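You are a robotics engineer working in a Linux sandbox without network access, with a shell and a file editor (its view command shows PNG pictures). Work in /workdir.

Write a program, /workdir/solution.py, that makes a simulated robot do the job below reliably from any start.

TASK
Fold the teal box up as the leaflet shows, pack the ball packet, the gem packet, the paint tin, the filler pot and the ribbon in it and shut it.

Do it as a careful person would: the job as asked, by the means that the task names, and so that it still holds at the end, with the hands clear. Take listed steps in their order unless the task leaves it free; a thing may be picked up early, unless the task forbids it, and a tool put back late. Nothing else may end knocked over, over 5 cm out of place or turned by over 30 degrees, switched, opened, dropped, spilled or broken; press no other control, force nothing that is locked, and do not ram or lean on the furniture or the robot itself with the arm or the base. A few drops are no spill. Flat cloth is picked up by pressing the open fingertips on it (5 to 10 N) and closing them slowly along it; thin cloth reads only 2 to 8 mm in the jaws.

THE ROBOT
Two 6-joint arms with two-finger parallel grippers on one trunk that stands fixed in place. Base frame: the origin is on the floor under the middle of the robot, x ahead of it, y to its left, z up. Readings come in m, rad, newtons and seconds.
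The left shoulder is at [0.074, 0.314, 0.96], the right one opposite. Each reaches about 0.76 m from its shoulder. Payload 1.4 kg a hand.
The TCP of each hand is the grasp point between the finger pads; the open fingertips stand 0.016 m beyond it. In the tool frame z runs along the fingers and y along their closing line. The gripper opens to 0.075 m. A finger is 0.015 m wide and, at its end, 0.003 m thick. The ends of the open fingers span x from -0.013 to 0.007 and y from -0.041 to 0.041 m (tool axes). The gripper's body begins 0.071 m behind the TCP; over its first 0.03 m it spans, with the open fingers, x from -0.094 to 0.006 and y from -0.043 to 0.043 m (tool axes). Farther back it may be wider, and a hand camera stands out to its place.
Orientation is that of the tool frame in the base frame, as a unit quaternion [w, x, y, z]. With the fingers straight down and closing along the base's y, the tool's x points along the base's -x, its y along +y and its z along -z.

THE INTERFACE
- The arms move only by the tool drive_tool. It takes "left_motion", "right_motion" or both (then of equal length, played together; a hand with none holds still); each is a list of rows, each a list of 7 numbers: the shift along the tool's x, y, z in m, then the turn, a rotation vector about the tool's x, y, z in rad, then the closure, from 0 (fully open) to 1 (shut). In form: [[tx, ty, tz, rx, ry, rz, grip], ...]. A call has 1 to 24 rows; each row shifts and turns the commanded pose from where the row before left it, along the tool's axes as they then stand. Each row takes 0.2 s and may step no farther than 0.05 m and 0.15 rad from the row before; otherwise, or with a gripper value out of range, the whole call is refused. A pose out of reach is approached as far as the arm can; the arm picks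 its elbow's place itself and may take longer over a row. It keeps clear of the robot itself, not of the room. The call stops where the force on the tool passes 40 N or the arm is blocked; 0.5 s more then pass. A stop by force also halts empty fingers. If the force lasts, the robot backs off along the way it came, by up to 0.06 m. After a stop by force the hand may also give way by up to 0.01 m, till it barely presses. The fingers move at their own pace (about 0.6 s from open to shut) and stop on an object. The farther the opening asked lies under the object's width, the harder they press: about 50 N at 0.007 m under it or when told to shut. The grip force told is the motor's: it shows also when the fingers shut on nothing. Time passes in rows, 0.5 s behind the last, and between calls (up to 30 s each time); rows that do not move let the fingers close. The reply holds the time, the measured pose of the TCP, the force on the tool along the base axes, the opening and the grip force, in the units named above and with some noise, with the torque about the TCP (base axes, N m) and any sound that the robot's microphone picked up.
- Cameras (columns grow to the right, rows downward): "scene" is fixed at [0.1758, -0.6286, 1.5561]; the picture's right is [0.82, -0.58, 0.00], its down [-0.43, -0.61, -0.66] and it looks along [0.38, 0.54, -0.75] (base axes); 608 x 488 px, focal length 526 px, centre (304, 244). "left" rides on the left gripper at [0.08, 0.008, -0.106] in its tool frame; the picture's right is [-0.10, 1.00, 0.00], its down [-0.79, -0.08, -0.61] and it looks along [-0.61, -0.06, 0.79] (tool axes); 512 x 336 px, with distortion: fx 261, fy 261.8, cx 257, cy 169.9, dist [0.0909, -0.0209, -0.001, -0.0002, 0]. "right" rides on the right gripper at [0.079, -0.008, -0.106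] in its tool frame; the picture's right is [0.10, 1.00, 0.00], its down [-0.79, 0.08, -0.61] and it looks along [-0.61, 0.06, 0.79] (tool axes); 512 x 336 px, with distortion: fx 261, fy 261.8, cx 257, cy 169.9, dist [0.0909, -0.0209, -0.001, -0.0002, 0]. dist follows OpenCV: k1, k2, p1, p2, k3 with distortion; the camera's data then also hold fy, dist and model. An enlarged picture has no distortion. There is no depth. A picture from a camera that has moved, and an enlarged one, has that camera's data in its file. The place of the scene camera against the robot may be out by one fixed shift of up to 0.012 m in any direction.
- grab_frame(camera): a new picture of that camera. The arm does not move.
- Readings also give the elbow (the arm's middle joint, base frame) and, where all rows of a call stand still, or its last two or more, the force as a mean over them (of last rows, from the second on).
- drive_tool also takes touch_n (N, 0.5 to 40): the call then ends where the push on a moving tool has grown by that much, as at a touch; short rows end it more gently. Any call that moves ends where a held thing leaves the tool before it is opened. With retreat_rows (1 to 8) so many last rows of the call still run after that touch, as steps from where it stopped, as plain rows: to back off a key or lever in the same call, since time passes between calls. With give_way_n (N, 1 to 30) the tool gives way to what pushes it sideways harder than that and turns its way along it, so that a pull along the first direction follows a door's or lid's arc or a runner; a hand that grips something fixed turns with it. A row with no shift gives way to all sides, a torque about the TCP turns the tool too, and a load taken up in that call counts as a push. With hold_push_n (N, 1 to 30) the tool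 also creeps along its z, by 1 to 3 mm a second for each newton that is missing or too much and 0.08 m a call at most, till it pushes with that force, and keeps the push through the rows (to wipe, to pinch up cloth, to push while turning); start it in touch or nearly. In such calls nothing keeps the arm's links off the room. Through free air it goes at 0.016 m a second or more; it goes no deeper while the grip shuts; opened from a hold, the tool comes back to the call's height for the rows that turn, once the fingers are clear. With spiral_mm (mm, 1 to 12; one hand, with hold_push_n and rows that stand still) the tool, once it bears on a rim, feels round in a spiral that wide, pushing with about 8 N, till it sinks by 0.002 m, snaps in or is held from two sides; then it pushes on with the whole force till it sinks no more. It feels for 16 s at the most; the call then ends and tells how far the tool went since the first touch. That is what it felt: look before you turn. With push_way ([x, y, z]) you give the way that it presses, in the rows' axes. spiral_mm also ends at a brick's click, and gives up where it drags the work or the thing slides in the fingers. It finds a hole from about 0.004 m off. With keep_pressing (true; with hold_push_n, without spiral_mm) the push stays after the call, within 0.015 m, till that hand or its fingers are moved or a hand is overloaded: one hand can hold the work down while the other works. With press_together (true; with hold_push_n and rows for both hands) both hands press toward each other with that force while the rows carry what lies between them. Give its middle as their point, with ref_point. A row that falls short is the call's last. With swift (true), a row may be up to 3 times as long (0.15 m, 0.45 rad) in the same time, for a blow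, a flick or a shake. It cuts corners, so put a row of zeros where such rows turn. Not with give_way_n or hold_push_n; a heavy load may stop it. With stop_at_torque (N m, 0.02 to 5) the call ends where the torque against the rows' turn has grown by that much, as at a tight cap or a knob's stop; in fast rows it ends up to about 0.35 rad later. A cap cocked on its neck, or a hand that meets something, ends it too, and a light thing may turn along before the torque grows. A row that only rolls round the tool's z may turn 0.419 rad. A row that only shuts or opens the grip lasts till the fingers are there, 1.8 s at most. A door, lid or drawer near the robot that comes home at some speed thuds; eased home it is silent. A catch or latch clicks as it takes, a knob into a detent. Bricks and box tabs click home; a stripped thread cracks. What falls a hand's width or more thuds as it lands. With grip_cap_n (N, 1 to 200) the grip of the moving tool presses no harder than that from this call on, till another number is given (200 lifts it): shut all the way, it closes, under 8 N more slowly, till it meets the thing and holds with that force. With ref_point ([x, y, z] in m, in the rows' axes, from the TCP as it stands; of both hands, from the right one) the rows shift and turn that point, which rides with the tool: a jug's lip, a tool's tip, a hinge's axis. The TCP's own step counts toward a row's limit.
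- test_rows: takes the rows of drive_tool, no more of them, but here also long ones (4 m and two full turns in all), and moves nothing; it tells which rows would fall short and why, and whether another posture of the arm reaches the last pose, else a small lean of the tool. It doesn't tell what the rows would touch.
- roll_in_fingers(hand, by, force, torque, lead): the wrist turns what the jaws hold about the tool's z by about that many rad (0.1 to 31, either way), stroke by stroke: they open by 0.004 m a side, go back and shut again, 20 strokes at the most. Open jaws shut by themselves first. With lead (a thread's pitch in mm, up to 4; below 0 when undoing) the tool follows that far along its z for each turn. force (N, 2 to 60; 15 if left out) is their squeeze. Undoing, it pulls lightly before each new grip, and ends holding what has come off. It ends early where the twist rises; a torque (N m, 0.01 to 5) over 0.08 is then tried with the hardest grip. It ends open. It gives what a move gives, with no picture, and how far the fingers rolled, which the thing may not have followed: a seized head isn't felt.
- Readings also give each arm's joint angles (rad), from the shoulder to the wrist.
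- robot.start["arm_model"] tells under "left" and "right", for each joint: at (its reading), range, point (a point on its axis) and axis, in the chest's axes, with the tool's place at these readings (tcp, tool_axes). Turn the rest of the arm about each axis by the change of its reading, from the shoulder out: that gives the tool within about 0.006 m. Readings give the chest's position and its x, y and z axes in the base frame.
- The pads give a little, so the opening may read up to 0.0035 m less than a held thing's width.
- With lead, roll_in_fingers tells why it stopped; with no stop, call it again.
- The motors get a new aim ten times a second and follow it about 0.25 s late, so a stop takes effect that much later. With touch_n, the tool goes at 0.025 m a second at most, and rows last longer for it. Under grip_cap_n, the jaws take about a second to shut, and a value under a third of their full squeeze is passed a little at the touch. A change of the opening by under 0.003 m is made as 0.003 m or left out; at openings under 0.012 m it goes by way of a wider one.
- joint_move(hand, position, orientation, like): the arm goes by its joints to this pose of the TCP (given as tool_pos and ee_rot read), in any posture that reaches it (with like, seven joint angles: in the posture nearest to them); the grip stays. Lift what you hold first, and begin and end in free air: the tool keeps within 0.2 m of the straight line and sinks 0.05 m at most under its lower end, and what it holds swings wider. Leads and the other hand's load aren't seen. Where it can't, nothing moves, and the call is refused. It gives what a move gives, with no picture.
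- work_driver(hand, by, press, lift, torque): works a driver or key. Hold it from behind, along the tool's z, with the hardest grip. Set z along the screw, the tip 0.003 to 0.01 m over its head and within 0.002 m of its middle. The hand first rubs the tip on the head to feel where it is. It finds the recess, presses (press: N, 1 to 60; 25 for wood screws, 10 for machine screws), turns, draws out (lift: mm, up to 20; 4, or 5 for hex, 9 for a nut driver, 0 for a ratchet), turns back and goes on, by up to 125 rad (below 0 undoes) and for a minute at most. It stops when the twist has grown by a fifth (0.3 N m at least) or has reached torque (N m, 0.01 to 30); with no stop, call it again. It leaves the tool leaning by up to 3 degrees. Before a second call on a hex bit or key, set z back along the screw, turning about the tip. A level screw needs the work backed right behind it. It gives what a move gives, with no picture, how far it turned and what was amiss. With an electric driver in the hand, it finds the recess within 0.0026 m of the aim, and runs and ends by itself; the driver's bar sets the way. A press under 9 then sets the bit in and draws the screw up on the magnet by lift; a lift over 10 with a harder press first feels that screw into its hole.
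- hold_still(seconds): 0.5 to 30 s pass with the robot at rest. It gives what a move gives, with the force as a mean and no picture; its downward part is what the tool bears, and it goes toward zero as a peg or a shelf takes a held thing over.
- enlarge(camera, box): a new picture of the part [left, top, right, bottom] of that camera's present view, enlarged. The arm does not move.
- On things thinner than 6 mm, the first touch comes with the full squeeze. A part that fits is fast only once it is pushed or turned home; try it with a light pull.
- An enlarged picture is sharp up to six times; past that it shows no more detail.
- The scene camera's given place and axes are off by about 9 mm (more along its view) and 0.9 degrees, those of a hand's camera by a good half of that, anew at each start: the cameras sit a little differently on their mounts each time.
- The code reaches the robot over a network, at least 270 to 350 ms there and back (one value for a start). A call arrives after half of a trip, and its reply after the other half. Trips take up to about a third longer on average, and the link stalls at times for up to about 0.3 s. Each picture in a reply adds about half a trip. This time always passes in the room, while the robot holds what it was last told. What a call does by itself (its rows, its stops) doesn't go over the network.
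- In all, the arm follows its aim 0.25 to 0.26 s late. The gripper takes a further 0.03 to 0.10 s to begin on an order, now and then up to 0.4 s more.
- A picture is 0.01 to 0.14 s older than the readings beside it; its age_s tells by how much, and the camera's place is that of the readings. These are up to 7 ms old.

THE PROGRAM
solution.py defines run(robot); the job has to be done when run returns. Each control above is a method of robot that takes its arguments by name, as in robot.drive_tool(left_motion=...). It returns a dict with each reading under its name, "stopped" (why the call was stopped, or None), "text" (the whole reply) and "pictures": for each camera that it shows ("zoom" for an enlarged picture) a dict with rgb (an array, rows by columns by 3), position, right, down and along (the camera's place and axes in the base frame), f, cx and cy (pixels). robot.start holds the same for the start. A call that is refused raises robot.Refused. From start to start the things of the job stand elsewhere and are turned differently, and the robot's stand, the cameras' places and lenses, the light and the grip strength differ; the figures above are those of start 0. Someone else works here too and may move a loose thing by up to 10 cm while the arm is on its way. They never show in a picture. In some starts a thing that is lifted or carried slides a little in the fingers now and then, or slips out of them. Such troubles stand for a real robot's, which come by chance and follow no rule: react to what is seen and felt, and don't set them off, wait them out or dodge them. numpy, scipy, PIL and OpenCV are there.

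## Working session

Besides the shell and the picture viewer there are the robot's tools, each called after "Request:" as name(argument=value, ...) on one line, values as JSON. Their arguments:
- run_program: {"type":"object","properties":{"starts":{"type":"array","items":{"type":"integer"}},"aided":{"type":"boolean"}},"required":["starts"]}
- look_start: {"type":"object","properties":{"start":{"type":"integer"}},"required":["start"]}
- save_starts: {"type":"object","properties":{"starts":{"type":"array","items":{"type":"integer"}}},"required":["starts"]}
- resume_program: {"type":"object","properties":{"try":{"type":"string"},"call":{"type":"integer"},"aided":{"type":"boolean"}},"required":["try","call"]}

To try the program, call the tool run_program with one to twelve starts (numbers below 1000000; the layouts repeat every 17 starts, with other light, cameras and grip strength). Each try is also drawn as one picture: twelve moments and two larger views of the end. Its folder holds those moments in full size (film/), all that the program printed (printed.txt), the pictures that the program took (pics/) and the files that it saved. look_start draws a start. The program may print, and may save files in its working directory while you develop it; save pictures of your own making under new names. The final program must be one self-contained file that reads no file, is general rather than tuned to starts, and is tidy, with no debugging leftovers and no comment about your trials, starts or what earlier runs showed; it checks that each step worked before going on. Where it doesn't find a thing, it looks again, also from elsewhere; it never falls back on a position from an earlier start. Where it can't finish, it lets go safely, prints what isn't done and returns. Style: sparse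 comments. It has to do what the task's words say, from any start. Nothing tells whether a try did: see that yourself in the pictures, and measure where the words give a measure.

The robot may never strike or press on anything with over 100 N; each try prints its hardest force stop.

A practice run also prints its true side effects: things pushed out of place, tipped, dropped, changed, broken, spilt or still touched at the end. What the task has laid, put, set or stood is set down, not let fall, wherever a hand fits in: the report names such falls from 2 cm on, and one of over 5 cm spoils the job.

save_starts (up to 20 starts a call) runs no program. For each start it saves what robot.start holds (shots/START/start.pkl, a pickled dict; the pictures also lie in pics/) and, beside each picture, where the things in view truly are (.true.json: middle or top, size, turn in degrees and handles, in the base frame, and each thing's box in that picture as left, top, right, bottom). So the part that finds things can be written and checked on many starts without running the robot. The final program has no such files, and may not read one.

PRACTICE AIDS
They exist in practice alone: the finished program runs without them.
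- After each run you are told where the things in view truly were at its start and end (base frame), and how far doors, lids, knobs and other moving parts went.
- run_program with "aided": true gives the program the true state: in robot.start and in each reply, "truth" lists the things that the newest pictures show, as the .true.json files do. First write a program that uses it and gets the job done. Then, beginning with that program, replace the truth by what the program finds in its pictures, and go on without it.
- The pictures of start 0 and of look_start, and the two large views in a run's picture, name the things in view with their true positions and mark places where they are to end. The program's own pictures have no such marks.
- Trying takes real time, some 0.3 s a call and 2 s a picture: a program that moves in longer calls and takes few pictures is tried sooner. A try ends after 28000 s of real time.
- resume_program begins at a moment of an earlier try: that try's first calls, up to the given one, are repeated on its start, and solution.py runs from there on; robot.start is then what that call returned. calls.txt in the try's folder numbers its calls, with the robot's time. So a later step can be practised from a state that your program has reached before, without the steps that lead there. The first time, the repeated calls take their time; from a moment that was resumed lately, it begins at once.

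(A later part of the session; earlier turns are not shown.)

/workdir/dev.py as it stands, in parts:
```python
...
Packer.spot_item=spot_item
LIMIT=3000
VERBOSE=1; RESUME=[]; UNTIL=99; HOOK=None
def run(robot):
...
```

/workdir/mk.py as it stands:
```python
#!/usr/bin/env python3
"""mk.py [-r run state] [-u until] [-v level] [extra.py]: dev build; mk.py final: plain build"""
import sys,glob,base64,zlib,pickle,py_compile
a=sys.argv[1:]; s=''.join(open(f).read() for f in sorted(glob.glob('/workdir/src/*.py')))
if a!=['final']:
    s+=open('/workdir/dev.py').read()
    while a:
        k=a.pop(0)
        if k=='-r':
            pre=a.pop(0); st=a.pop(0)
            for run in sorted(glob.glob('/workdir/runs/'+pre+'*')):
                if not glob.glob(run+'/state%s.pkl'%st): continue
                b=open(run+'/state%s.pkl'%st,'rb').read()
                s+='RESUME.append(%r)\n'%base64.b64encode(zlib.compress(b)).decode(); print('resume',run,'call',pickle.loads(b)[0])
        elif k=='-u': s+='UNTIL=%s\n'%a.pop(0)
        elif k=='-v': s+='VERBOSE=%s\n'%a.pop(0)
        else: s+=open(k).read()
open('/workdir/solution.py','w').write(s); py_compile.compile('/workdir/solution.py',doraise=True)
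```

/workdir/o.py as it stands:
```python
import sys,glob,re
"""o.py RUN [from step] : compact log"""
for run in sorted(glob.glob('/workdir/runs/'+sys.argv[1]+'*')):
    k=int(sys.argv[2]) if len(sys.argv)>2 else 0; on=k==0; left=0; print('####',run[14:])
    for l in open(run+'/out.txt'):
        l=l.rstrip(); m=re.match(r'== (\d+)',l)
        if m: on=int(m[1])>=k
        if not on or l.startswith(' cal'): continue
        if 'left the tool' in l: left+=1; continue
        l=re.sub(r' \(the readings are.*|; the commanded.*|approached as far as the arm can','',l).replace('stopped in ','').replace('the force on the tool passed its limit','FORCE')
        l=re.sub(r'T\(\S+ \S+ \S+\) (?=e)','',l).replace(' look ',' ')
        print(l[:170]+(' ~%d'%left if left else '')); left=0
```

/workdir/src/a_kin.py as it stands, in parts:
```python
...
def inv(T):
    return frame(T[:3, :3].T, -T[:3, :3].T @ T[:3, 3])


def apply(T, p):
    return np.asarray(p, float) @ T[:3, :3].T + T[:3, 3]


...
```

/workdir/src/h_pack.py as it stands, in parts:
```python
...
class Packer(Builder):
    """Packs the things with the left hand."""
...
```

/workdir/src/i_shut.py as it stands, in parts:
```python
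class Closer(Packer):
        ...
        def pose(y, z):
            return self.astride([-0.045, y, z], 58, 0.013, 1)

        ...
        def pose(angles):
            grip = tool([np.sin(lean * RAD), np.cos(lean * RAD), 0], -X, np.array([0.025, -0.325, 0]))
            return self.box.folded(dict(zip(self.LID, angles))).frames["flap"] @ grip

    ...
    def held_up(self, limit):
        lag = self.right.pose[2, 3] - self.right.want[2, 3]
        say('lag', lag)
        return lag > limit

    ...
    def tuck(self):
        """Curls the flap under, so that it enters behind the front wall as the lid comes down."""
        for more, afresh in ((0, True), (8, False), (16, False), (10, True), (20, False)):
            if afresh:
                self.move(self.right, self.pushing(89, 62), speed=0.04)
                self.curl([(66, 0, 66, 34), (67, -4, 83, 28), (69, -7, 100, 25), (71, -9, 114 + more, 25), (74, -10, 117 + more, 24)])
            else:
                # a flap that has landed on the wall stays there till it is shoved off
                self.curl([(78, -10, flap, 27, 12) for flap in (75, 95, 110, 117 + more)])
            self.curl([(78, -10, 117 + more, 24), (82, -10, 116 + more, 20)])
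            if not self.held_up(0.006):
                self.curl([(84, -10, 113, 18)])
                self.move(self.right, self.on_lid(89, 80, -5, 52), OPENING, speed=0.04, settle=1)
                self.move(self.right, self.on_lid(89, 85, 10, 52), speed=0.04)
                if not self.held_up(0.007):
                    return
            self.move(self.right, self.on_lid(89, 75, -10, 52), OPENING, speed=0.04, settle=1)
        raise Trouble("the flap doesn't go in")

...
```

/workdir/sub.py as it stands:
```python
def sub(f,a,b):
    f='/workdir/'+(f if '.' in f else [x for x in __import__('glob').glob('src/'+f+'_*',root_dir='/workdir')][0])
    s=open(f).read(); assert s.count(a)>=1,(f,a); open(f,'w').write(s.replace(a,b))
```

Request:
resume_program(try="080_start62", call=698, aided=true)

```text
start 62: the program ran to its end; ended at 1649 s after 75 calls; force stops 0; side effects: none; picture: runs/083_start62/film.png
truly, at the start (base frame, m): teal box middle [0.367, -0.236, 0.741], turned 157.0 degrees; ball packet middle [0.462, 0.123, 0.758], turned -128.0 degrees; teal box inside top [0.366, -0.237, 0.743], turned 157.0 degrees; gem packet middle [0.374, 0.14, 0.757], turned -128.0 degrees; paint tin middle [0.357, 0.254, 0.758], turned -128.0 degrees; filler pot middle [0.308, 0.19, 0.758], turned -128.0 degrees; ribbon middle [0.423, 0.203, 0.757], turned -128.0 degrees; supplies board middle [0.408, 0.164, 0.758], turned -128.0 degrees; teal box right front ear middle [0.31, -0.09, 0.741], turned to -0.0 degrees (shut 90.0, open 0.0); teal box right side middle [0.267, -0.194, 0.741], turned to -0.0 degrees (shut 90.0, open 0.0); teal box inner wall middle [0.433, -0.076, 0.741], turned to -0.0 degrees (shut 90.0, open 0.0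); teal box front wall middle [0.411, -0.131, 0.741], turned to -0.0 degrees (shut 90.0, open 0.0); teal box wall top middle [0.422, -0.103, 0.741], turned to -0.0 degrees (shut 90.0, open 0.0); teal box right back ear middle [0.224, -0.298, 0.741], turned to 0.0 degrees (shut 90.0, open 0.0); teal box back wall middle [0.324, -0.34, 0.741], turned to -0.0 degrees (shut 90.0, open 0.0); teal box left front ear middle [0.51, -0.173, 0.741], turned to -0.0 degrees (shut 90.0, open 0.0)
truly, at the end (base frame, m): teal box middle [0.369, -0.132, 0.741], turned -179.0 degrees; ball packet middle [0.404, -0.104, 0.753], turned -179.0 degrees; teal box inside top [0.369, -0.134, 0.743], turned -179.0 degrees; gem packet middle [0.326, -0.135, 0.752], turned -179.0 degrees; paint tin middle [0.339, -0.085, 0.753], turned 158.0 degrees; filler pot middle [0.348, -0.185, 0.753], turned 173.0 degrees; ribbon middle [0.405, -0.156, 0.752], turned 173.0 degrees; teal box right back ear middle [0.318, -0.217, 0.768], turned to 89.5 degrees (shut 90.0, open 0.0); teal box back wall middle [0.37, -0.22, 0.768], turned to 87.7 degrees (shut 90.0, open 0.0); teal box left back ear middle [0.423, -0.215, 0.768], turned to 89.5 degrees (shut 90.0, open 0.0); teal box lid middle [0.369, -0.14, 0.792], turned to 94.3 degrees (shut 90.0, open 0.0); teal box right lid wing middle [0.293, -0.138, 0.771], turned to 91.1 degrees (shut 90.0, open 0.0); teal box right side middle [0.288, -0.134, 0.768], turned to 89.7 degrees (shut 90.0, open 0.0); supplies board middle [0.408, 0.164, 0.758], turned -128.0 degrees; leaflet middle [0.628, -0.255, 0.873], turned -97.0 degrees; teal box left lid wing middle [0.446, -0.136, 0.771], turned to 89.5 degrees (shut 90.0, open 0.0)
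truly, parts that move: teal box right front ear turns from 90 (shut) to 0 (open) degrees: -0 at the start, -0 to -0 on the way, -0 at the end; teal box right side turns from 90 (shut) to 0 (open) degrees: -0 at the start, -0 to 89.7 on the way, 89.7 at the end; teal box inner wall turns from 90 (shut) to 0 (open) degrees: -0 at the start, -0 to 95.3 on the way, 95.1 at the end; teal box front wall turns from 90 (shut) to 0 (open) degrees: -0 at the start, -0 to 89.6 on the way, 89.5 at the end; teal box wall top turns from 90 (shut) to 0 (open) degrees: -0 at the start, -0 to 84.1 on the way, 84.1 at the end; teal box right back ear turns from 90 (shut) to 0 (open) degrees: 0 at the start, 0 to 89.5 on the way, 89.5 at the end; teal box back wall turns from 90 (shut) to 0 (open) degrees: -0 at the start, -0 to 87.7 on the way, 87.7 at the end; teal box left front ear turns from 90 (shut) to 0 (open) degrees: -0 at the start, -0 to 89.6 on the way, 89.6 at the end
```

```bash
cd /workdir; python3 o.py 083 | sed 's/T([^)]*)//; s/ nw.*//'
```

```text
#### 083_start62
== 10 shutting the lid #698 t=1486
  #708 steady [-42.3  78.1  51.5]  top 84 inner 95 nbe 87 fbe 87
 #720 r n116 0.88 e(-15 -5 0.1 z0.2) top 80/84 inner 99/95 back 23/? lid 4/-0 flap 64/62
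  #720 prop  top 84 inner 95 flap 62
  #731 lag 0.002  top 84 inner 95 lid 62 flap 62
  #731 box for tuck e(-11 -6 -0.3 z0.6) top 80/84 inner 99/95 lid 45/62  top 84 inner 95 lid 62 flap 62
  #735 tuck (66, 0, 66, 34)  top 84 inner 95 lid 64 flap 80
  #736 tuck (67, -4, 83, 28)  top 84 inner 95 lid 67 flap 94
  #738 tuck (69, -7, 100, 25)  top 84 inner 95 lid 69 flap 111
  #741 tuck (71, -9, 114, 25)  top 84 inner 95 lid 71 flap 117
  #744 tuck (74, -10, 117, 24)  top 84 inner 95 lid 73 flap 120
  #747 tuck (78, -10, 117, 24)  top 84 inner 95 lid 76 flap 117
  #750 tuck (82, -10, 116, 20)  top 84 inner 95 lid 78 flap 117
  #750 lag 0.0055  top 84 inner 95 lid 78 flap 117
  #753 tuck (84, -10, 113, 18)  top 84 inner 95 lid 79 flap 116
  #756 lag -0.0053  top 84 inner 95 lid 90 flap 90
  #758 lag -0.0036  top 84 inner 95 lid 91 flap 88
  #760 lag -0.0004  top 84 inner 95 lid 93 flap 86
  #762 lag 0.0013  top 84 inner 95 lid 94 flap 86
 #771 r n169 0.83 UNSHOWN e(-10 -6 -0.4 z-1.1) top 80/84 inner 99/95 back 89/88 lid 91/94 flap 53/86
 #771 r n199 0.85 e(-10 -5 -0.3 z-1.7) top 80/84 inner 99/95 lid 92/94 flap 89/86
== end #773 t=1649  back 88 lid 94 near 90 nbe 90
```

```bash
cd /workdir && cat src/f_fold.py
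```

```text
class Pinch:
    """Jaws that stand across a crease: one finger beside it, the other at the free panel's edge.

    A flat panel is rolled up a little by its edge, a half-raised one is hoisted into the jaws and turned,
    and a standing one is pushed over while its edge slides up the pad."""

    def __init__(self, box, crease, along, cam, goal=150, slant=4):
        _, hinge, self.axis, outline = PANELS[crease]
        self.box, self.cam, self.goal = box, cam, goal * RAD
        self.out = np.cross(Z, self.axis)
        self.hinge = hinge + np.abs(self.axis) * along
        self.length = (outline @ self.out[:2]).max() - hinge @ self.out
        self.start = max(0, box.fold[crease]) * RAD
        sliding = self.start > 52 * RAD and goal > 130 and crease != "far"
        self.way = "roll" if self.start < 12 * RAD else "slide" if sliding else "hoist"
        span = self.length * np.cos(self.start) + CARD / 2 * np.sin(self.start)
        self.inset = {"roll": 0.003, "hoist": 0.005, "slide": min(0.044, 0.071 - span)}[self.way]
        self.force = box.pose[:3, :3] @ {"roll": -24 * Z - 3 * self.out, "hoist": -7 * Z, "slide": -21 * Z}[self.way]
        # a roll begins aslant, the outer finger lower by about the card's thickness
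        self.upright = -slant * RAD if self.way == "roll" else 0
        self.wide = min(OPENING, self.inset + span + 0.006)
        self.side = -np.sign(np.cross(-Z, cam) @ self.out)

    def at(self, width):
        return TIP + Y * self.side * width / 2

    def pose(self, lean, width, height=0.0, sprung=0.0):
        """sprung is the share of its own slope that the lid still has."""
        point = self.hinge - self.inset * self.out + Z * CARD / 2
        if point[1] < PANELS["back"][1][1]:
            point = apply(about(PANELS["back"][1], -X * sprung * self.box.fold["back"] * RAD), point)
        point[2] += height + 0.003 * max(0, np.sin(lean))
        return self.box.pose @ tool(np.sin(lean) * self.out - np.cos(lean) * Z, self.cam, point, self.at(width))

    def width(self, angle, lean):
        c, d, rest = CARD / 2, self.inset, angle - lean
        if rest < np.pi / 2:
            return self.length * np.cos(rest) + c * np.sin(rest) + d * np.cos(lean) - c * np.sin(lean)
        return (c + d * np.sin(angle) + c * np.cos(angle)) / np.sin(rest)

    def stroke(self, most):
        """Leans and openings that push a standing panel over."""
        goal = min(self.goal, np.arccos(np.clip((0.004 - self.inset * np.cos(most)) / self.length, -1, 1)) + most)
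        angles = np.linspace(self.start, goal, 2 + int((goal - self.start) / (3 * RAD)))
        leans = np.clip((angles - max(self.start, 60 * RAD)) / 2.2, 0, most)
        return [(lean, self.width(angle, lean)) for angle, lean in zip(angles, leans)]

    def hoisted(self, angle):
        """Pose and opening of jaws that have the panel at this angle, its edge stuck to one pad."""
        depth = min(self.length * np.sin(self.start) - CARD / 2, self.length / 2)
        a = min(angle, np.pi / 2)
        width = (depth * np.cos(a) + CARD) / np.sin(a)
        across = self.length * np.cos(a) + CARD / 2 * np.sin(a) - width / 2
        height = self.length * np.sin(max(self.start, min(a - 8 * RAD, 60 * RAD))) - depth
        point = self.hinge + across * self.out + Z * height
        return self.box.pose @ about(self.hinge, self.axis * (angle - a)) @ tool(-Z, self.cam, point), width

    def key_poses(self, lean):
        last = (self.hoisted((90 + lean) * RAD)[0] if self.way == "hoist"
                else (self.pose(lean * RAD, 0.06), self.force, self.at(0.06)))
        return [self.pose(0, OPENING, 0.08, 1), (self.pose(0, self.wide), self.force, self.at(self.wide)), last]


class Folder(Watch):
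    """Folds single panels."""

    def __init__(self, robot):
        super().__init__(robot)
        self.held, self.lean = None, 0

    def seize(self):
        for _ in range(3):
            self.grip(self.right, 0)
            if 0.0003 < self.right.opening < 0.006:
                return
        raise Trouble("the card isn't in the fingers")

    def let_go(self, width=0.03, back=0.045):
        self.grip(self.right, width)
        self.move(self.right, backed(self.right.want, back))
        self.drop_hold()

    def drop_hold(self):
        if self.held and not self.locked:
            self.box = self.box.folded(self.held[1])
        self.held = None

    @property
    def locked(self):
        return self.clicks >= 2

    def turn(self, pose, start, goal, rest):
        """Holds a seized panel bent for a while, and lets it back before letting go."""
        self.move(self.right, [pose(angle) for angle in np.linspace(start, goal, 16)], speed=0.08)
        self.wait(7)
        self.move(self.right, [pose(angle) for angle in np.linspace(goal, rest, 8)], speed=0.08)

    def roll(self, p, most):
        hand, lean = self.right, p.upright
        width = p.width(p.start, lean)
        self.move(hand, [p.pose(lean, width)] * 6, width - 0.008, p.force, p.at(width), cap=8)
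        for _ in range(5):
            width = hand.opening
            self.move(hand, [p.pose(lean, width)] * 3, width - 0.004, p.force, p.at(width))
            if hand.squeeze > 14:
                break
        self.move(hand, [p.pose(most / 2, width), p.pose(most, width)], width - 0.009, p.force, p.at(width), turn=0.35, cap=16)
        self.wait(6)
        self.release(p, most)

    def push_over(self, p, most):
        stroke = p.stroke(most)
        for part in (stroke[i:i + 12] for i in range(0, len(stroke), 12)):
            self.move(self.right, [p.pose(*way) for way in part], [width - 0.001 for _, width in part], p.force,
                      p.at(part[-1][1]), turn=0.15)
        self.wait(7)
        self.release(p, stroke[-1][0])

    def release(self, p, lean):
        widths = list(np.linspace(self.right.opening, OPENING, 5))
        self.move(self.right, [p.pose(lean, width) for width in widths], widths, 0.6 * p.force, self.right.at)
        self.move(self.right, [p.pose(lean, OPENING, 0.003), p.pose(0, OPENING, 0.006)])

    def hoist(self, p, most):
        angles = np.arctan(1 / np.linspace(1 / np.tan(p.start), 0.05, 12))
        low, high = ([p.hoisted(angle) for angle in part] for part in (angles[angles < 0.7], angles[angles >= 0.7]))
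        if low:
            self.move(self.right, [pose for pose, _ in low], [width for _, width in low], p.force, speed=0.025)
        self.move(self.right, [pose for pose, _ in high], 0, 0.3 * p.force, speed=0.015, cap=15)
        self.move(self.right, self.right.want, cap=15)
        self.seize()
        self.turn(lambda angle: p.hoisted(angle * RAD)[0], 90, min(p.goal / RAD, 90 + most / RAD), 85)
        self.grip(self.right, 0.04)

    def pinch(self, p):
        hand, lean = self.right, p.upright
        most = hand.easiest(range(57 if p.way == "hoist" else 36, 20, -3), p.key_poses, 0.035) * RAD
        slopes = np.linspace(1, 0, 5) if p.box.fold["back"] > 3 else [0]
        self.move(hand, p.pose(lean, p.wide, 0.058 if p.start > 0.2 else 0.03, slopes[0]), p.wide, settle=1)
        self.move(hand, [p.pose(lean, p.wide, 0.004, s) for s in slopes], speed=0.08, settle=2)
        self.move(hand, p.pose(lean, p.wide, -0.004), speed=0.03)
        try:
            self.move(hand, p.pose(lean, p.wide), force=p.force, at=p.at(p.wide))
            {"roll": self.roll, "hoist": self.hoist, "slide": self.push_over}[p.way](p, most)
        except Trouble as trouble:
            print(f"A pinch is broken off: {trouble}")
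            self.move(hand, [raised(hand.want, 0.004)] * 3, min(OPENING, hand.opening + 0.03))
        shifts = [p.pose(0, 0, 0, s)[:3, 3] - p.pose(0, 0)[:3, 3] for s in slopes[::-1]]
        self.move(hand, [frame(None, shift) @ hand.want for shift in shifts], speed=0.08)
        self.move(hand, [raised(hand.want, 0.03), p.pose(0, OPENING, 0.08, 1)], [hand.width, OPENING])

    def crease(self, name, site, least, wanted=0):
        """Bends a crease till it stays at the least angle, once more if it is short of the wanted one."""
        def plan():
            return Pinch(self.box, name, *site, slant=slant)

        for slant in (4, 3, 4, 2.2) * 3:
            self.hover(self.right, lambda: plan().pose(0, OPENING, 0.08, 1), OPENING)
            angle = self.box.fold[name]
            if angle >= max(least, wanted):
                return
            if self.box.spot[0] < self.ground.edge + 0.015:
                raise Trouble("the box is too near the table's edge")
            wanted *= angle < least
            self.unsure = {"back": (0, 36)} if self.box.fold["back"] > 3 and "back" in lineage(name) else {}
            self.unsure[name] = max(-4, angle - 15), 110
            self.pinch(plan())
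        raise Trouble(f"the {name} panel doesn't stay up")

    def side_site(self, sides):
        options = [(side, (along, cam)) for along in (0, -0.04) for side in sides for cam in (-Y, Y)]
        return self.right.easiest(options, lambda o: Pinch(self.box, o[0], *o[1]).key_poses(33), 0.15)

    def side_grip(self, side, along, tilt, cam, angle=None):
        """The pose in the box's frame of a hand that holds a side wall by its faces."""
        s = SIDES[side]
        grip = tool([-s * np.cos(tilt * RAD), np.sin(tilt * RAD), 0], cam, np.array([s * 0.1095, along, 0]))
        return Box(np.eye(4), {side: self.box.fold[side] if angle is None else angle}).frames[side] @ grip

    def take_side(self, grips, *poses):
        """Seizes a side wall in the easiest of these ways, given the poses that the box is to have."""
        def key_poses(how):
            grip = self.side_grip(*how, 89)
            return [backed(self.box.pose @ grip, 0.05)] + [T @ grip for T in (self.box.pose, *poses)]

        def entry(angle):
            return self.box.pose @ frame(self.side_grip(side, *how, angle)[:3, :3], self.side_grip(side, *how)[:3, 3])

        side, *how = self.right.easiest(list(itertools.product(*grips)), key_poses, 0.1)
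        angle = self.right.easiest((None, 89, 100), lambda angle: [backed(entry(angle), 0.05)], 0.02)
        self.hover(self.right, lambda: backed(entry(angle), 0.05), 0.036)
        self.move(self.right, entry(angle), settle=1)
        self.seize()
        self.held = self.side_grip(side, *how, 89), {side: self.box.fold[side]}
        self.box = self.box.folded({side: 89})
        self.carry(np.eye(4))

    def carry(self, *tilts, speed=0.06):
        """Moves the box in the right hand through these poses, given in the frame in which it lies."""
        self.move(self.right, [self.box.pose @ T @ self.held[0] for T in tilts], speed=speed, turn=5 * speed, settle=1)

    def slide(self, spot):
        self.box, self.home = self.box.moved(lying(*spot)), None
        self.carry(np.eye(4))

    def bring(self, spot, sides=tuple(SIDES), leeway=0.012):
        """Slides the box to a spot by a side wall that stands."""
        self.home = None
        for more in (0, 0.003, 0.006, 0.009):
            if self.lies_at(spot, leeway + more):
                self.home = spot
                return
            self.park(self.left)
            self.take_side([sides, (0, -0.04), (0, 20), (-Y, Y)], lying(*spot), raised(lying(*spot), 0.05))
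            self.slide(spot)
            self.let_go()
            self.see(self.right)
        raise Trouble("the box can't be brought to a free spot")

    def flat_spot(self, support=0.045):
        return self.ground.spot((0.40, -0.17), support, [(-0.14, 0.147, -0.15, 0.15), (-0.09, 0.09, 0.15, 0.22),
                                                         (-0.06, 0.13, 0.22, 0.27), (-0.13, 0.135, -0.35, -0.15)])

    def tray_spot(self, support=0.06):
        return self.ground.spot((0.39, -0.03), support, [(-0.095, 0.105, -0.15, 0.15), (-0.13, 0.135, -0.35, -0.15)])
```

```bash
cd /workdir && python3 - <<'E'
from sub import sub
sub('i','''            if not self.held_up(0.006):
''','''            if more or not self.held_up(0.007):
''')
sub('dev.py','''LIMIT=3000
''','''_tr=Packer.transfer
def transfer(self,item):
    _tr(self,item); print('  planned',item.name,(apply(inv(self.box.pose),item.pose[:3,3])[:2]*1e3).round())
Packer.transfer=transfer
LIMIT=3000
''')
E
./mk.py
```

```text
(no output)
```

Request:
run_program(starts=[70,71,72,73,74,77,79,80,82,83,84,85], aided=true)

```text
start 70: the program ran to its end; ended at 1649 s after 779 calls; force stops 0; side effects: none; picture: runs/084_start70/film.png
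truly, at the start (base frame, m): teal box middle [0.464, -0.191, 0.741], turned 162.0 degrees; ball packet middle [0.401, 0.278, 0.758], turned 47.0 degrees; teal box inside top [0.464, -0.193, 0.743], turned 162.0 degrees; gem packet middle [0.487, 0.253, 0.757], turned 47.0 degrees; paint tin middle [0.493, 0.138, 0.758], turned 47.0 degrees; filler pot middle [0.548, 0.196, 0.758], turned 47.0 degrees; ribbon middle [0.432, 0.195, 0.757], turned 47.0 degrees; teal box right side middle [0.361, -0.157, 0.741], turned to -0.0 degrees (shut 90.0, open 0.0); teal box right front ear middle [0.397, -0.05, 0.741], turned to -0.0 degrees (shut 90.0, open 0.0); teal box right back ear middle [0.326, -0.264, 0.741], turned to 0.0 degrees (shut 90.0, open 0.0); teal box front wall middle [0.499, -0.083, 0.741], turned to -0.0 degrees (shut 90.0, open 0.0); teal box wall top middle [0.509, -0.055, 0.741], turned to -0.0 degrees (shut 90.0, open 0.0); teal box inner wall middle [0.518, -0.027, 0.741], turned to -0.0 degrees (shut 90.0, open 0.0); teal box back wall middle [0.429, -0.299, 0.741], turned to -0.0 degrees (shut 90.0, open 0.0); supplies board middle [0.451, 0.232, 0.758], turned 47.0 degrees; teal box right lid wing middle [0.301, -0.374, 0.741], turned to 0.0 degrees (shut 90.0, open 0.0)
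truly, at the end (base frame, m): teal box middle [0.402, -0.073, 0.741], turned -179.0 degrees; ball packet middle [0.437, -0.049, 0.753], turned 1.0 degrees; teal box inside top [0.402, -0.074, 0.743], turned -179.0 degrees; gem packet middle [0.359, -0.078, 0.752], turned 0.0 degrees; paint tin middle [0.371, -0.033, 0.753], turned -27.0 degrees; filler pot middle [0.381, -0.126, 0.753], turned -27.0 degrees; ribbon middle [0.431, -0.095, 0.752], turned -57.0 degrees; supplies board middle [0.451, 0.232, 0.758], turned 47.0 degrees; teal box right back ear middle [0.352, -0.157, 0.768], turned to 89.5 degrees (shut 90.0, open 0.0); teal box back wall middle [0.404, -0.16, 0.768], turned to 87.7 degrees (shut 90.0, open 0.0); teal box left back ear middle [0.456, -0.155, 0.768], turned to 89.5 degrees (shut 90.0, open 0.0)
truly, parts that move: teal box right side turns from 90 (shut) to 0 (open) degrees: -0 at the start, -0 to 124.2 on the way, 89.6 at the end; teal box right front ear turns from 90 (shut) to 0 (open) degrees: -0 at the start, -1.4 to 130.9 on the way, 89.6 at the end; teal box right back ear turns from 90 (shut) to 0 (open) degrees: 0 at the start, -2.4 to 148.5 on the way, 89.5 at the end; teal box front wall turns from 90 (shut) to 0 (open) degrees: -0 at the start, -4.2 to 90.5 on the way, 89.5 at the end; teal box wall top turns from 90 (shut) to 0 (open) degrees: -0 at the start, -0.1 to 97.1 on the way, 82.3 at the end; teal box inner wall turns from 90 (shut) to 0 (open) degrees: -0 at the start, -2 to 108.9 on the way, 96.8 at the end; teal box back wall turns from 90 (shut) to 0 (open) degrees: -0 at the start, -1.2 to 88.8 on the way, 87.7 at the end; teal box right lid wing turns from 90 (shut) to 0 (open) degrees: 0 at the start, 0 to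 155.5 on the way, 90.5 at the end

start 71: the program ran to its end; ended at 1805 s after 851 calls; force stops 1, the hardest at 40 N; side effects: none; picture: runs/084_start71/film.png
truly, at the start (base frame, m): teal box middle [0.424, -0.391, 0.741], turned 161.0 degrees; ball packet middle [0.439, 0.04, 0.758], turned 152.0 degrees; teal box inside top [0.424, -0.393, 0.743], turned 161.0 degrees; gem packet middle [0.441, 0.13, 0.757], turned 152.0 degrees; paint tin middle [0.551, 0.165, 0.758], turned 152.0 degrees; filler pot middle [0.48, 0.203, 0.758], turned 152.0 degrees; ribbon middle [0.512, 0.092, 0.757], turned 152.0 degrees; teal box right front ear middle [0.359, -0.25, 0.741], turned to -0.0 degrees (shut 90.0, open 0.0); teal box right side middle [0.322, -0.356, 0.741], turned to -0.0 degrees (shut 90.0, open 0.0); teal box front wall middle [0.461, -0.284, 0.741], turned to -0.0 degrees (shut 90.0, open 0.0); teal box wall top middle [0.471, -0.256, 0.741], turned to -0.0 degrees (shut 90.0, open 0.0); teal box inner wall middle [0.48, -0.228, 0.741], turned to -0.0 degrees (shut 90.0, open 0.0); teal box right back ear middle [0.285, -0.462, 0.741], turned to 0.0 degrees (shut 90.0, open 0.0); teal box left front ear middle [0.563, -0.32, 0.741], turned to -0.0 degrees (shut 90.0, open 0.0); teal box left side middle [0.526, -0.426, 0.741], turned to -0.0 degrees (shut 90.0, open 0.0); teal box back wall middle [0.387, -0.498, 0.741], turned to -0.0 degrees (shut 90.0, open 0.0)
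truly, at the end (base frame, m): teal box middle [0.355, -0.189, 0.741], turned -179.0 degrees; ball packet middle [0.389, -0.162, 0.753], turned -179.0 degrees; teal box inside top [0.355, -0.191, 0.743], turned -179.0 degrees; gem packet middle [0.315, -0.195, 0.752], turned -180.0 degrees; paint tin middle [0.322, -0.149, 0.753], turned 78.0 degrees; filler pot middle [0.33, -0.242, 0.753], turned 78.0 degrees; ribbon middle [0.385, -0.213, 0.752], turned 108.0 degrees; teal box right back ear middle [0.304, -0.273, 0.768], turned to 89.4 degrees (shut 90.0, open 0.0); teal box back wall middle [0.357, -0.277, 0.768], turned to 87.6 degrees (shut 90.0, open 0.0); teal box left back ear middle [0.409, -0.271, 0.768], turned to 89.4 degrees (shut 90.0, open 0.0); teal box lid middle [0.355, -0.196, 0.796], turned to 91.6 degrees (shut 90.0, open 0.0); teal box right lid wing middle [0.279, -0.194, 0.775], turned to 91.7 degrees (shut 90.0, open 0.0); teal box right side middle [0.273, -0.191, 0.768], turned to 89.3 degrees (shut 90.0, open 0.0); teal box left lid wing middle [0.432, -0.191, 0.775], turned to 91.2 degrees (shut 90.0, open 0.0); teal box left side middle [0.437, -0.187, 0.768], turned to 89.3 degrees (shut 90.0, open 0.0); teal box wall top middle [0.354, -0.105, 0.795], turned to 82.0 degrees (shut 90.0, open 0.0)
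truly, parts that move: teal box right front ear turns from 90 (shut) to 0 (open) degrees: -0 at the start, -1.2 to 130.6 on the way, 89.6 at the end; teal box right side turns from 90 (shut) to 0 (open) degrees: -0 at the start, -0 to 130.3 on the way, 89.3 at the end; teal box front wall turns from 90 (shut) to 0 (open) degrees: -0 at the start, -4.2 to 90.9 on the way, 89.5 at the end; teal box wall top turns from 90 (shut) to 0 (open) degrees: -0 at the start, -0.1 to 87.3 on the way, 82 at the end; teal box inner wall turns from 90 (shut) to 0 (open) degrees: -0 at the start, -0.1 to 107.9 on the way, 97.1 at the end; teal box right back ear turns from 90 (shut) to 0 (open) degrees: 0 at the start, 0 to 148.4 on the way, 89.4 at the end; teal box left front ear turns from 90 (shut) to 0 (open) degrees: -0 at the start, -7.5 to 131.4 on the way, 89.6 at the end; teal box left side turns from 90 (shut) to 0 (open) degrees: -0 at the start, -0 to 139.9 on the way, 89.3 at the end

start 72: the program ran to its end; ended at 1736 s after 818 calls; force stops 0; side effects: none; picture: runs/084_start72/film.png
truly, at the start (base frame, m): teal box middle [0.4, -0.189, 0.741], turned 152.0 degrees; ball packet middle [0.481, 0.148, 0.758], turned 132.0 degrees; teal box inside top [0.4, -0.19, 0.743], turned 152.0 degrees; gem packet middle [0.514, 0.231, 0.757], turned 132.0 degrees; paint tin middle [0.63, 0.226, 0.758], turned 132.0 degrees; filler pot middle [0.576, 0.286, 0.758], turned 132.0 degrees; ribbon middle [0.567, 0.171, 0.757], turned 132.0 degrees; teal box right front ear middle [0.357, -0.039, 0.741], turned to -0.0 degrees (shut 90.0, open 0.0); teal box right side middle [0.304, -0.139, 0.741], turned to -0.0 degrees (shut 90.0, open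 0.0); supplies board middle [0.532, 0.193, 0.758], turned 132.0 degrees; teal box right back ear middle [0.253, -0.239, 0.741], turned to 0.0 degrees (shut 90.0, open 0.0); teal box front wall middle [0.453, -0.088, 0.741], turned to -0.0 degrees (shut 90.0, open 0.0); teal box wall top middle [0.467, -0.062, 0.741], turned to -0.0 degrees (shut 90.0, open 0.0); teal box inner wall middle [0.48, -0.036, 0.741], turned to -0.0 degrees (shut 90.0, open 0.0); teal box back wall middle [0.348, -0.289, 0.741], turned to -0.0 degrees (shut 90.0, open 0.0); teal box right lid wing middle [0.21, -0.343, 0.741], turned to 0.0 degrees (shut 90.0, open 0.0)
truly, at the end (base frame, m): teal box middle [0.38, -0.061, 0.741], turned -179.0 degrees; ball packet middle [0.417, -0.033, 0.753], turned -179.0 degrees; teal box inside top [0.38, -0.062, 0.743], turned -179.0 degrees; gem packet middle [0.338, -0.064, 0.752], turned 180.0 degrees; paint tin middle [0.348, -0.022, 0.753], turned 46.0 degrees; filler pot middle [0.357, -0.11, 0.753], turned 43.0 degrees; ribbon middle [0.407, -0.081, 0.752], turned 27.0 degrees; teal box right back ear middle [0.329, -0.145, 0.768], turned to 89.4 degrees (shut 90.0, open 0.0); teal box back wall middle [0.381, -0.148, 0.768], turned to 87.6 degrees (shut 90.0, open 0.0); teal box left back ear middle [0.434, -0.143, 0.768], turned to 89.6 degrees (shut 90.0, open 0.0); supplies board middle [0.532, 0.193, 0.758], turned 132.0 degrees
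truly, parts that move: teal box right front ear turns from 90 (shut) to 0 (open) degrees: -0 at the start, -0.5 to 131.2 on the way, 89.6 at the end; teal box right side turns from 90 (shut) to 0 (open) degrees: -0 at the start, -0 to 128.1 on the way, 89.3 at the end; teal box right back ear turns from 90 (shut) to 0 (open) degrees: 0 at the start, 0 to 147.3 on the way, 89.4 at the end; teal box front wall turns from 90 (shut) to 0 (open) degrees: -0 at the start, -5.6 to 90.5 on the way, 89.5 at the end; teal box wall top turns from 90 (shut) to 0 (open) degrees: -0 at the start, -0.1 to 96.9 on the way, 81.5 at the end; teal box inner wall turns from 90 (shut) to 0 (open) degrees: -0 at the start, -0 to 100.7 on the way, 97.6 at the end; teal box back wall turns from 90 (shut) to 0 (open) degrees: -0 at the start, -0.7 to 89 on the way, 87.6 at the end; teal box right lid wing turns from 90 (shut) to 0 (open) degrees: 0 at the start, 0 to 157.2 on the way, 91.6 at the end

start 73: the program ran to its end; ended at 3004 s after 1296 calls; force stops 0; side effects: kit filler is still touched; picture: runs/084_start73/film.png
truly, at the start (base frame, m): teal box middle [0.358, -0.183, 0.741], turned 176.0 degrees; ball packet middle [0.39, 0.312, 0.758], turned 5.0 degrees; teal box inside top [0.358, -0.185, 0.743], turned 176.0 degrees; gem packet middle [0.437, 0.236, 0.757], turned 5.0 degrees; paint tin middle [0.365, 0.146, 0.758], turned 5.0 degrees; filler pot middle [0.444, 0.153, 0.758], turned 5.0 degrees; ribbon middle [0.357, 0.229, 0.757], turned 5.0 degrees; supplies board middle [0.396, 0.244, 0.758], turned 5.0 degrees; teal box right front ear middle [0.258, -0.064, 0.741], turned to -0.0 degrees (shut 90.0, open 0.0); teal box wall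 top middle [0.367, -0.04, 0.741], turned to -0.0 degrees (shut 90.0, open 0.0); teal box front wall middle [0.365, -0.07, 0.741], turned to -0.0 degrees (shut 90.0, open 0.0); teal box inner wall middle [0.369, -0.011, 0.741], turned to -0.0 degrees (shut 90.0, open 0.0); teal box right side middle [0.25, -0.176, 0.741], turned to -0.0 degrees (shut 90.0, open 0.0); teal box left front ear middle [0.473, -0.077, 0.741], turned to -0.0 degrees (shut 90.0, open 0.0); teal box right back ear middle [0.243, -0.288, 0.741], turned to 0.0 degrees (shut 90.0, open 0.0); teal box left side middle [0.466, -0.19, 0.741], turned to -0.0 degrees (shut 90.0, open 0.0)
truly, at the end (base frame, m): teal box middle [0.382, -0.046, 0.741], turned 176.0 degrees; ball packet middle [0.426, -0.026, 0.753], turned 1.0 degrees; teal box inside top [0.382, -0.047, 0.743], turned 176.0 degrees; gem packet middle [0.338, -0.047, 0.752], turned -3.0 degrees; paint tin middle [0.361, 0.005, 0.753], turned -53.0 degrees; filler pot middle [0.308, 0.004, 0.866], turned -36.0 degrees; teal box right side middle [0.301, -0.04, 0.768], turned to 90.0 degrees (shut 90.0, open 0.0); teal box wall top middle [0.387, 0.038, 0.795], turned to 85.7 degrees (shut 90.0, open 0.0); teal box inner wall middle [0.387, 0.034, 0.769], turned to 93.5 degrees (shut 90.0, open 0.0); teal box front wall middle [0.388, 0.041, 0.768], turned to 89.5 degrees (shut 90.0, open 0.0); teal box right back ear middle [0.324, -0.127, 0.768], turned to 86.7 degrees (shut 90.0, open 0.0); teal box left side middle [0.464, -0.051, 0.768], turned to 89.0 degrees (shut 90.0, open 0.0); teal box left back ear middle [0.429, -0.134, 0.769], turned to 86.7 degrees (shut 90.0, open 0.0); teal box back wall middle [0.374, -0.159, 0.743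], turned to 2.9 degrees (shut 90.0, open 0.0); teal box lid flap middle [0.361, -0.355, 0.767], turned to 68.1 degrees (shut 90.0, open 0.0); teal box right lid wing middle [0.292, -0.265, 0.766], turned to 93.5 degrees (shut 90.0, open 0.0)
truly, parts that move: teal box right front ear turns from 90 (shut) to 0 (open) degrees: -0 at the start, -1.8 to 130.1 on the way, 89.6 at the end; teal box wall top turns from 90 (shut) to 0 (open) degrees: -0 at the start, -0.1 to 96.9 on the way, 85.7 at the end; teal box front wall turns from 90 (shut) to 0 (open) degrees: -0 at the start, -5.4 to 90.5 on the way, 89.5 at the end; teal box inner wall turns from 90 (shut) to 0 (open) degrees: -0 at the start, -0 to 100.8 on the way, 93.5 at the end; teal box right side turns from 90 (shut) to 0 (open) degrees: -0 at the start, -0 to 120.4 on the way, 90 at the end; teal box left front ear turns from 90 (shut) to 0 (open) degrees: -0 at the start, -22.3 to 131.4 on the way, 89.6 at the end; teal box right back ear turns from 90 (shut) to 0 (open) degrees: 0 at the start, 0 to 147.7 on the way, 86.7 at the end; teal box left side turns from 90 (shut) to 0 (open) degrees: -0 at the start, -0 to 145.9 on the way, 89 at the end

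start 74: the program ran to its end; ended at 1649 s after 786 calls; force stops 0; side effects: none; picture: runs/084_start74/film.png
truly, at the start (base frame, m): teal box middle [0.405, -0.108, 0.741], turned 152.0 degrees; ball packet middle [0.474, 0.279, 0.758], turned 75.0 degrees; teal box inside top [0.404, -0.11, 0.743], turned 152.0 degrees; gem packet middle [0.562, 0.296, 0.757], turned 75.0 degrees; paint tin middle [0.621, 0.198, 0.758], turned 75.0 degrees; filler pot middle [0.642, 0.275, 0.758], turned 75.0 degrees; ribbon middle [0.541, 0.219, 0.757], turned 75.0 degrees; teal box right side middle [0.309, -0.058, 0.741], turned to -0.0 degrees (shut 90.0, open 0.0); teal box right back ear middle [0.257, -0.158, 0.741], turned to 0.0 degrees (shut 90.0, open 0.0); teal box right front ear middle [0.361, 0.042, 0.741], turned to -0.0 degrees (shut 90.0, open 0.0); teal box back wall middle [0.353, -0.209, 0.741], turned to -0.0 degrees (shut 90.0, open 0.0); teal box right lid wing middle [0.215, -0.262, 0.741], turned to 0.0 degrees (shut 90.0, open 0.0); teal box front wall middle [0.458, -0.008, 0.741], turned to -0.0 degrees (shut 90.0, open 0.0); teal box wall top middle [0.471, 0.019, 0.741], turned to -0.0 degrees (shut 90.0, open 0.0); supplies board middle [0.54, 0.261, 0.758], turned 75.0 degrees; teal box lid middle [0.303, -0.304, 0.741], turned to -0.0 degrees (shut 90.0, open 0.0)
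truly, at the end (base frame, m): teal box middle [0.415, -0.033, 0.741], turned 180.0 degrees; ball packet middle [0.441, -0.006, 0.753], turned 0.0 degrees; teal box inside top [0.415, -0.034, 0.743], turned 180.0 degrees; gem packet middle [0.371, -0.037, 0.752], turned -1.0 degrees; paint tin middle [0.377, 0.005, 0.753], turned -1.0 degrees; filler pot middle [0.393, -0.087, 0.753], turned -15.0 degrees; ribbon middle [0.442, -0.053, 0.752], turned -15.0 degrees; supplies board middle [0.54, 0.261, 0.758], turned 75.0 degrees; teal box right back ear middle [0.362, -0.116, 0.768], turned to 89.5 degrees (shut 90.0, open 0.0); teal box back wall middle [0.415, -0.12, 0.768], turned to 87.7 degrees (shut 90.0, open 0.0); teal box left back ear middle [0.467, -0.116, 0.768], turned to 89.5 degrees (shut 90.0, open 0.0)
truly, parts that move: teal box right side turns from 90 (shut) to 0 (open) degrees: -0 at the start, -0 to 131.7 on the way, 89.6 at the end; teal box right back ear turns from 90 (shut) to 0 (open) degrees: 0 at the start, -0.3 to 147 on the way, 89.5 at the end; teal box right front ear turns from 90 (shut) to 0 (open) degrees: -0 at the start, -0.9 to 131.4 on the way, 89.6 at the end; teal box back wall turns from 90 (shut) to 0 (open) degrees: -0 at the start, -0.9 to 89.4 on the way, 87.7 at the end; teal box right lid wing turns from 90 (shut) to 0 (open) degrees: 0 at the start, 0 to 152 on the way, 89 at the end; teal box front wall turns from 90 (shut) to 0 (open) degrees: -0 at the start, -3.4 to 90.5 on the way, 89.5 at the end; teal box wall top turns from 90 (shut) to 0 (open) degrees: -0 at the start, -0.1 to 99.8 on the way, 82.2 at the end; teal box lid turns from 90 (shut) to 0 (open) degrees: -0 at the start, -2.6 to 93.9 on the way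, 93.9 at the end

start 77: the program ran to its end; ended at 2012 s after 971 calls; force stops 0; side effects: none; picture: runs/084_start77/film.png
truly, at the start (base frame, m): teal box middle [0.48, -0.189, 0.741], turned 168.0 degrees; ball packet middle [0.686, 0.229, 0.758], turned -77.0 degrees; teal box inside top [0.48, -0.191, 0.743], turned 168.0 degrees; gem packet middle [0.617, 0.171, 0.757], turned -77.0 degrees; paint tin middle [0.518, 0.23, 0.758], turned -77.0 degrees; filler pot middle [0.537, 0.152, 0.758], turned -77.0 degrees; ribbon middle [0.599, 0.249, 0.757], turned -77.0 degrees; teal box right front ear middle [0.397, -0.057, 0.741], turned to -0.0 degrees (shut 90.0, open 0.0); teal box right side middle [0.374, -0.167, 0.741], turned to -0.0 degrees (shut 90.0, open 0.0); teal box front wall middle [0.503, -0.078, 0.741], turned to -0.0 degrees (shut 90.0, open 0.0); teal box wall top middle [0.509, -0.049, 0.741], turned to -0.0 degrees (shut 90.0, open 0.0); teal box right back ear middle [0.352, -0.278, 0.741], turned to 0.0 degrees (shut 90.0, open 0.0); teal box inner wall middle [0.515, -0.02, 0.741], turned to -0.0 degrees (shut 90.0, open 0.0); teal box back wall middle [0.457, -0.3, 0.741], turned to -0.0 degrees (shut 90.0, open 0.0); teal box left front ear middle [0.608, -0.1, 0.741], turned to -0.0 degrees (shut 90.0, open 0.0); teal box left side middle [0.586, -0.211, 0.741], turned to -0.0 degrees (shut 90.0, open 0.0)
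truly, at the end (base frame, m): teal box middle [0.385, -0.03, 0.741], turned -180.0 degrees; ball packet middle [0.412, -0.009, 0.753], turned 167.0 degrees; teal box inside top [0.385, -0.032, 0.743], turned -180.0 degrees; gem packet middle [0.357, -0.041, 0.752], turned 4.0 degrees; paint tin middle [0.353, 0.0, 0.753], turned -52.0 degrees; filler pot middle [0.36, -0.085, 0.753], turned -151.0 degrees; ribbon middle [0.419, -0.063, 0.752], turned -152.0 degrees; teal box right back ear middle [0.333, -0.114, 0.768], turned to 89.5 degrees (shut 90.0, open 0.0); teal box back wall middle [0.386, -0.118, 0.768], turned to 87.5 degrees (shut 90.0, open 0.0); teal box left back ear middle [0.438, -0.113, 0.768], turned to 89.5 degrees (shut 90.0, open 0.0)
truly, parts that move: teal box right front ear turns from 90 (shut) to 0 (open) degrees: -0 at the start, -5.6 to 130.9 on the way, 89.6 at the end; teal box right side turns from 90 (shut) to 0 (open) degrees: -0 at the start, -0 to 137.3 on the way, 90.1 at the end; teal box front wall turns from 90 (shut) to 0 (open) degrees: -0 at the start, -1.5 to 90.5 on the way, 89.6 at the end; teal box wall top turns from 90 (shut) to 0 (open) degrees: -0 at the start, -0.1 to 96.2 on the way, 80 at the end; teal box right back ear turns from 90 (shut) to 0 (open) degrees: 0 at the start, -5.5 to 147.4 on the way, 89.5 at the end; teal box inner wall turns from 90 (shut) to 0 (open) degrees: -0 at the start, -0 to 108.8 on the way, 99.1 at the end; teal box back wall turns from 90 (shut) to 0 (open) degrees: -0 at the start, -0.8 to 87.8 on the way, 87.5 at the end; teal box left front ear turns from 90 (shut) to 0 (open) degrees: -0 at the start, -13.5 to 130.8 on the way, 89.6 at the end

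start 79: the program ran to its end; ended at 1786 s after 835 calls; force stops 0; side effects: none; picture: runs/084_start79/film.png
truly, at the start (base frame, m): teal box middle [0.367, -0.235, 0.741], turned 158.0 degrees; ball packet middle [0.462, 0.123, 0.758], turned -128.0 degrees; teal box inside top [0.367, -0.237, 0.743], turned 158.0 degrees; gem packet middle [0.374, 0.14, 0.757], turned -128.0 degrees; paint tin middle [0.357, 0.254, 0.758], turned -128.0 degrees; filler pot middle [0.308, 0.191, 0.758], turned -128.0 degrees; ribbon middle [0.423, 0.203, 0.757], turned -128.0 degrees; teal box right front ear middle [0.31, -0.09, 0.741], turned to -0.0 degrees (shut 90.0, open 0.0); supplies board middle [0.408, 0.164, 0.758], turned -128.0 degrees; teal box front wall middle [0.411, -0.131, 0.741], turned to -0.0 degrees (shut 90.0, open 0.0); teal box wall top middle [0.422, -0.103, 0.741], turned to -0.0 degrees (shut 90.0, open 0.0); teal box right side middle [0.267, -0.194, 0.741], turned to -0.0 degrees (shut 90.0, open 0.0); teal box inner wall middle [0.433, -0.076, 0.741], turned to -0.0 degrees (shut 90.0, open 0.0); teal box left front ear middle [0.51, -0.173, 0.741], turned to -0.0 degrees (shut 90.0, open 0.0); teal box left side middle [0.467, -0.277, 0.741], turned to -0.0 degrees (shut 90.0, open 0.0); teal box back wall middle [0.324, -0.34, 0.741], turned to -0.0 degrees (shut 90.0, open 0.0)
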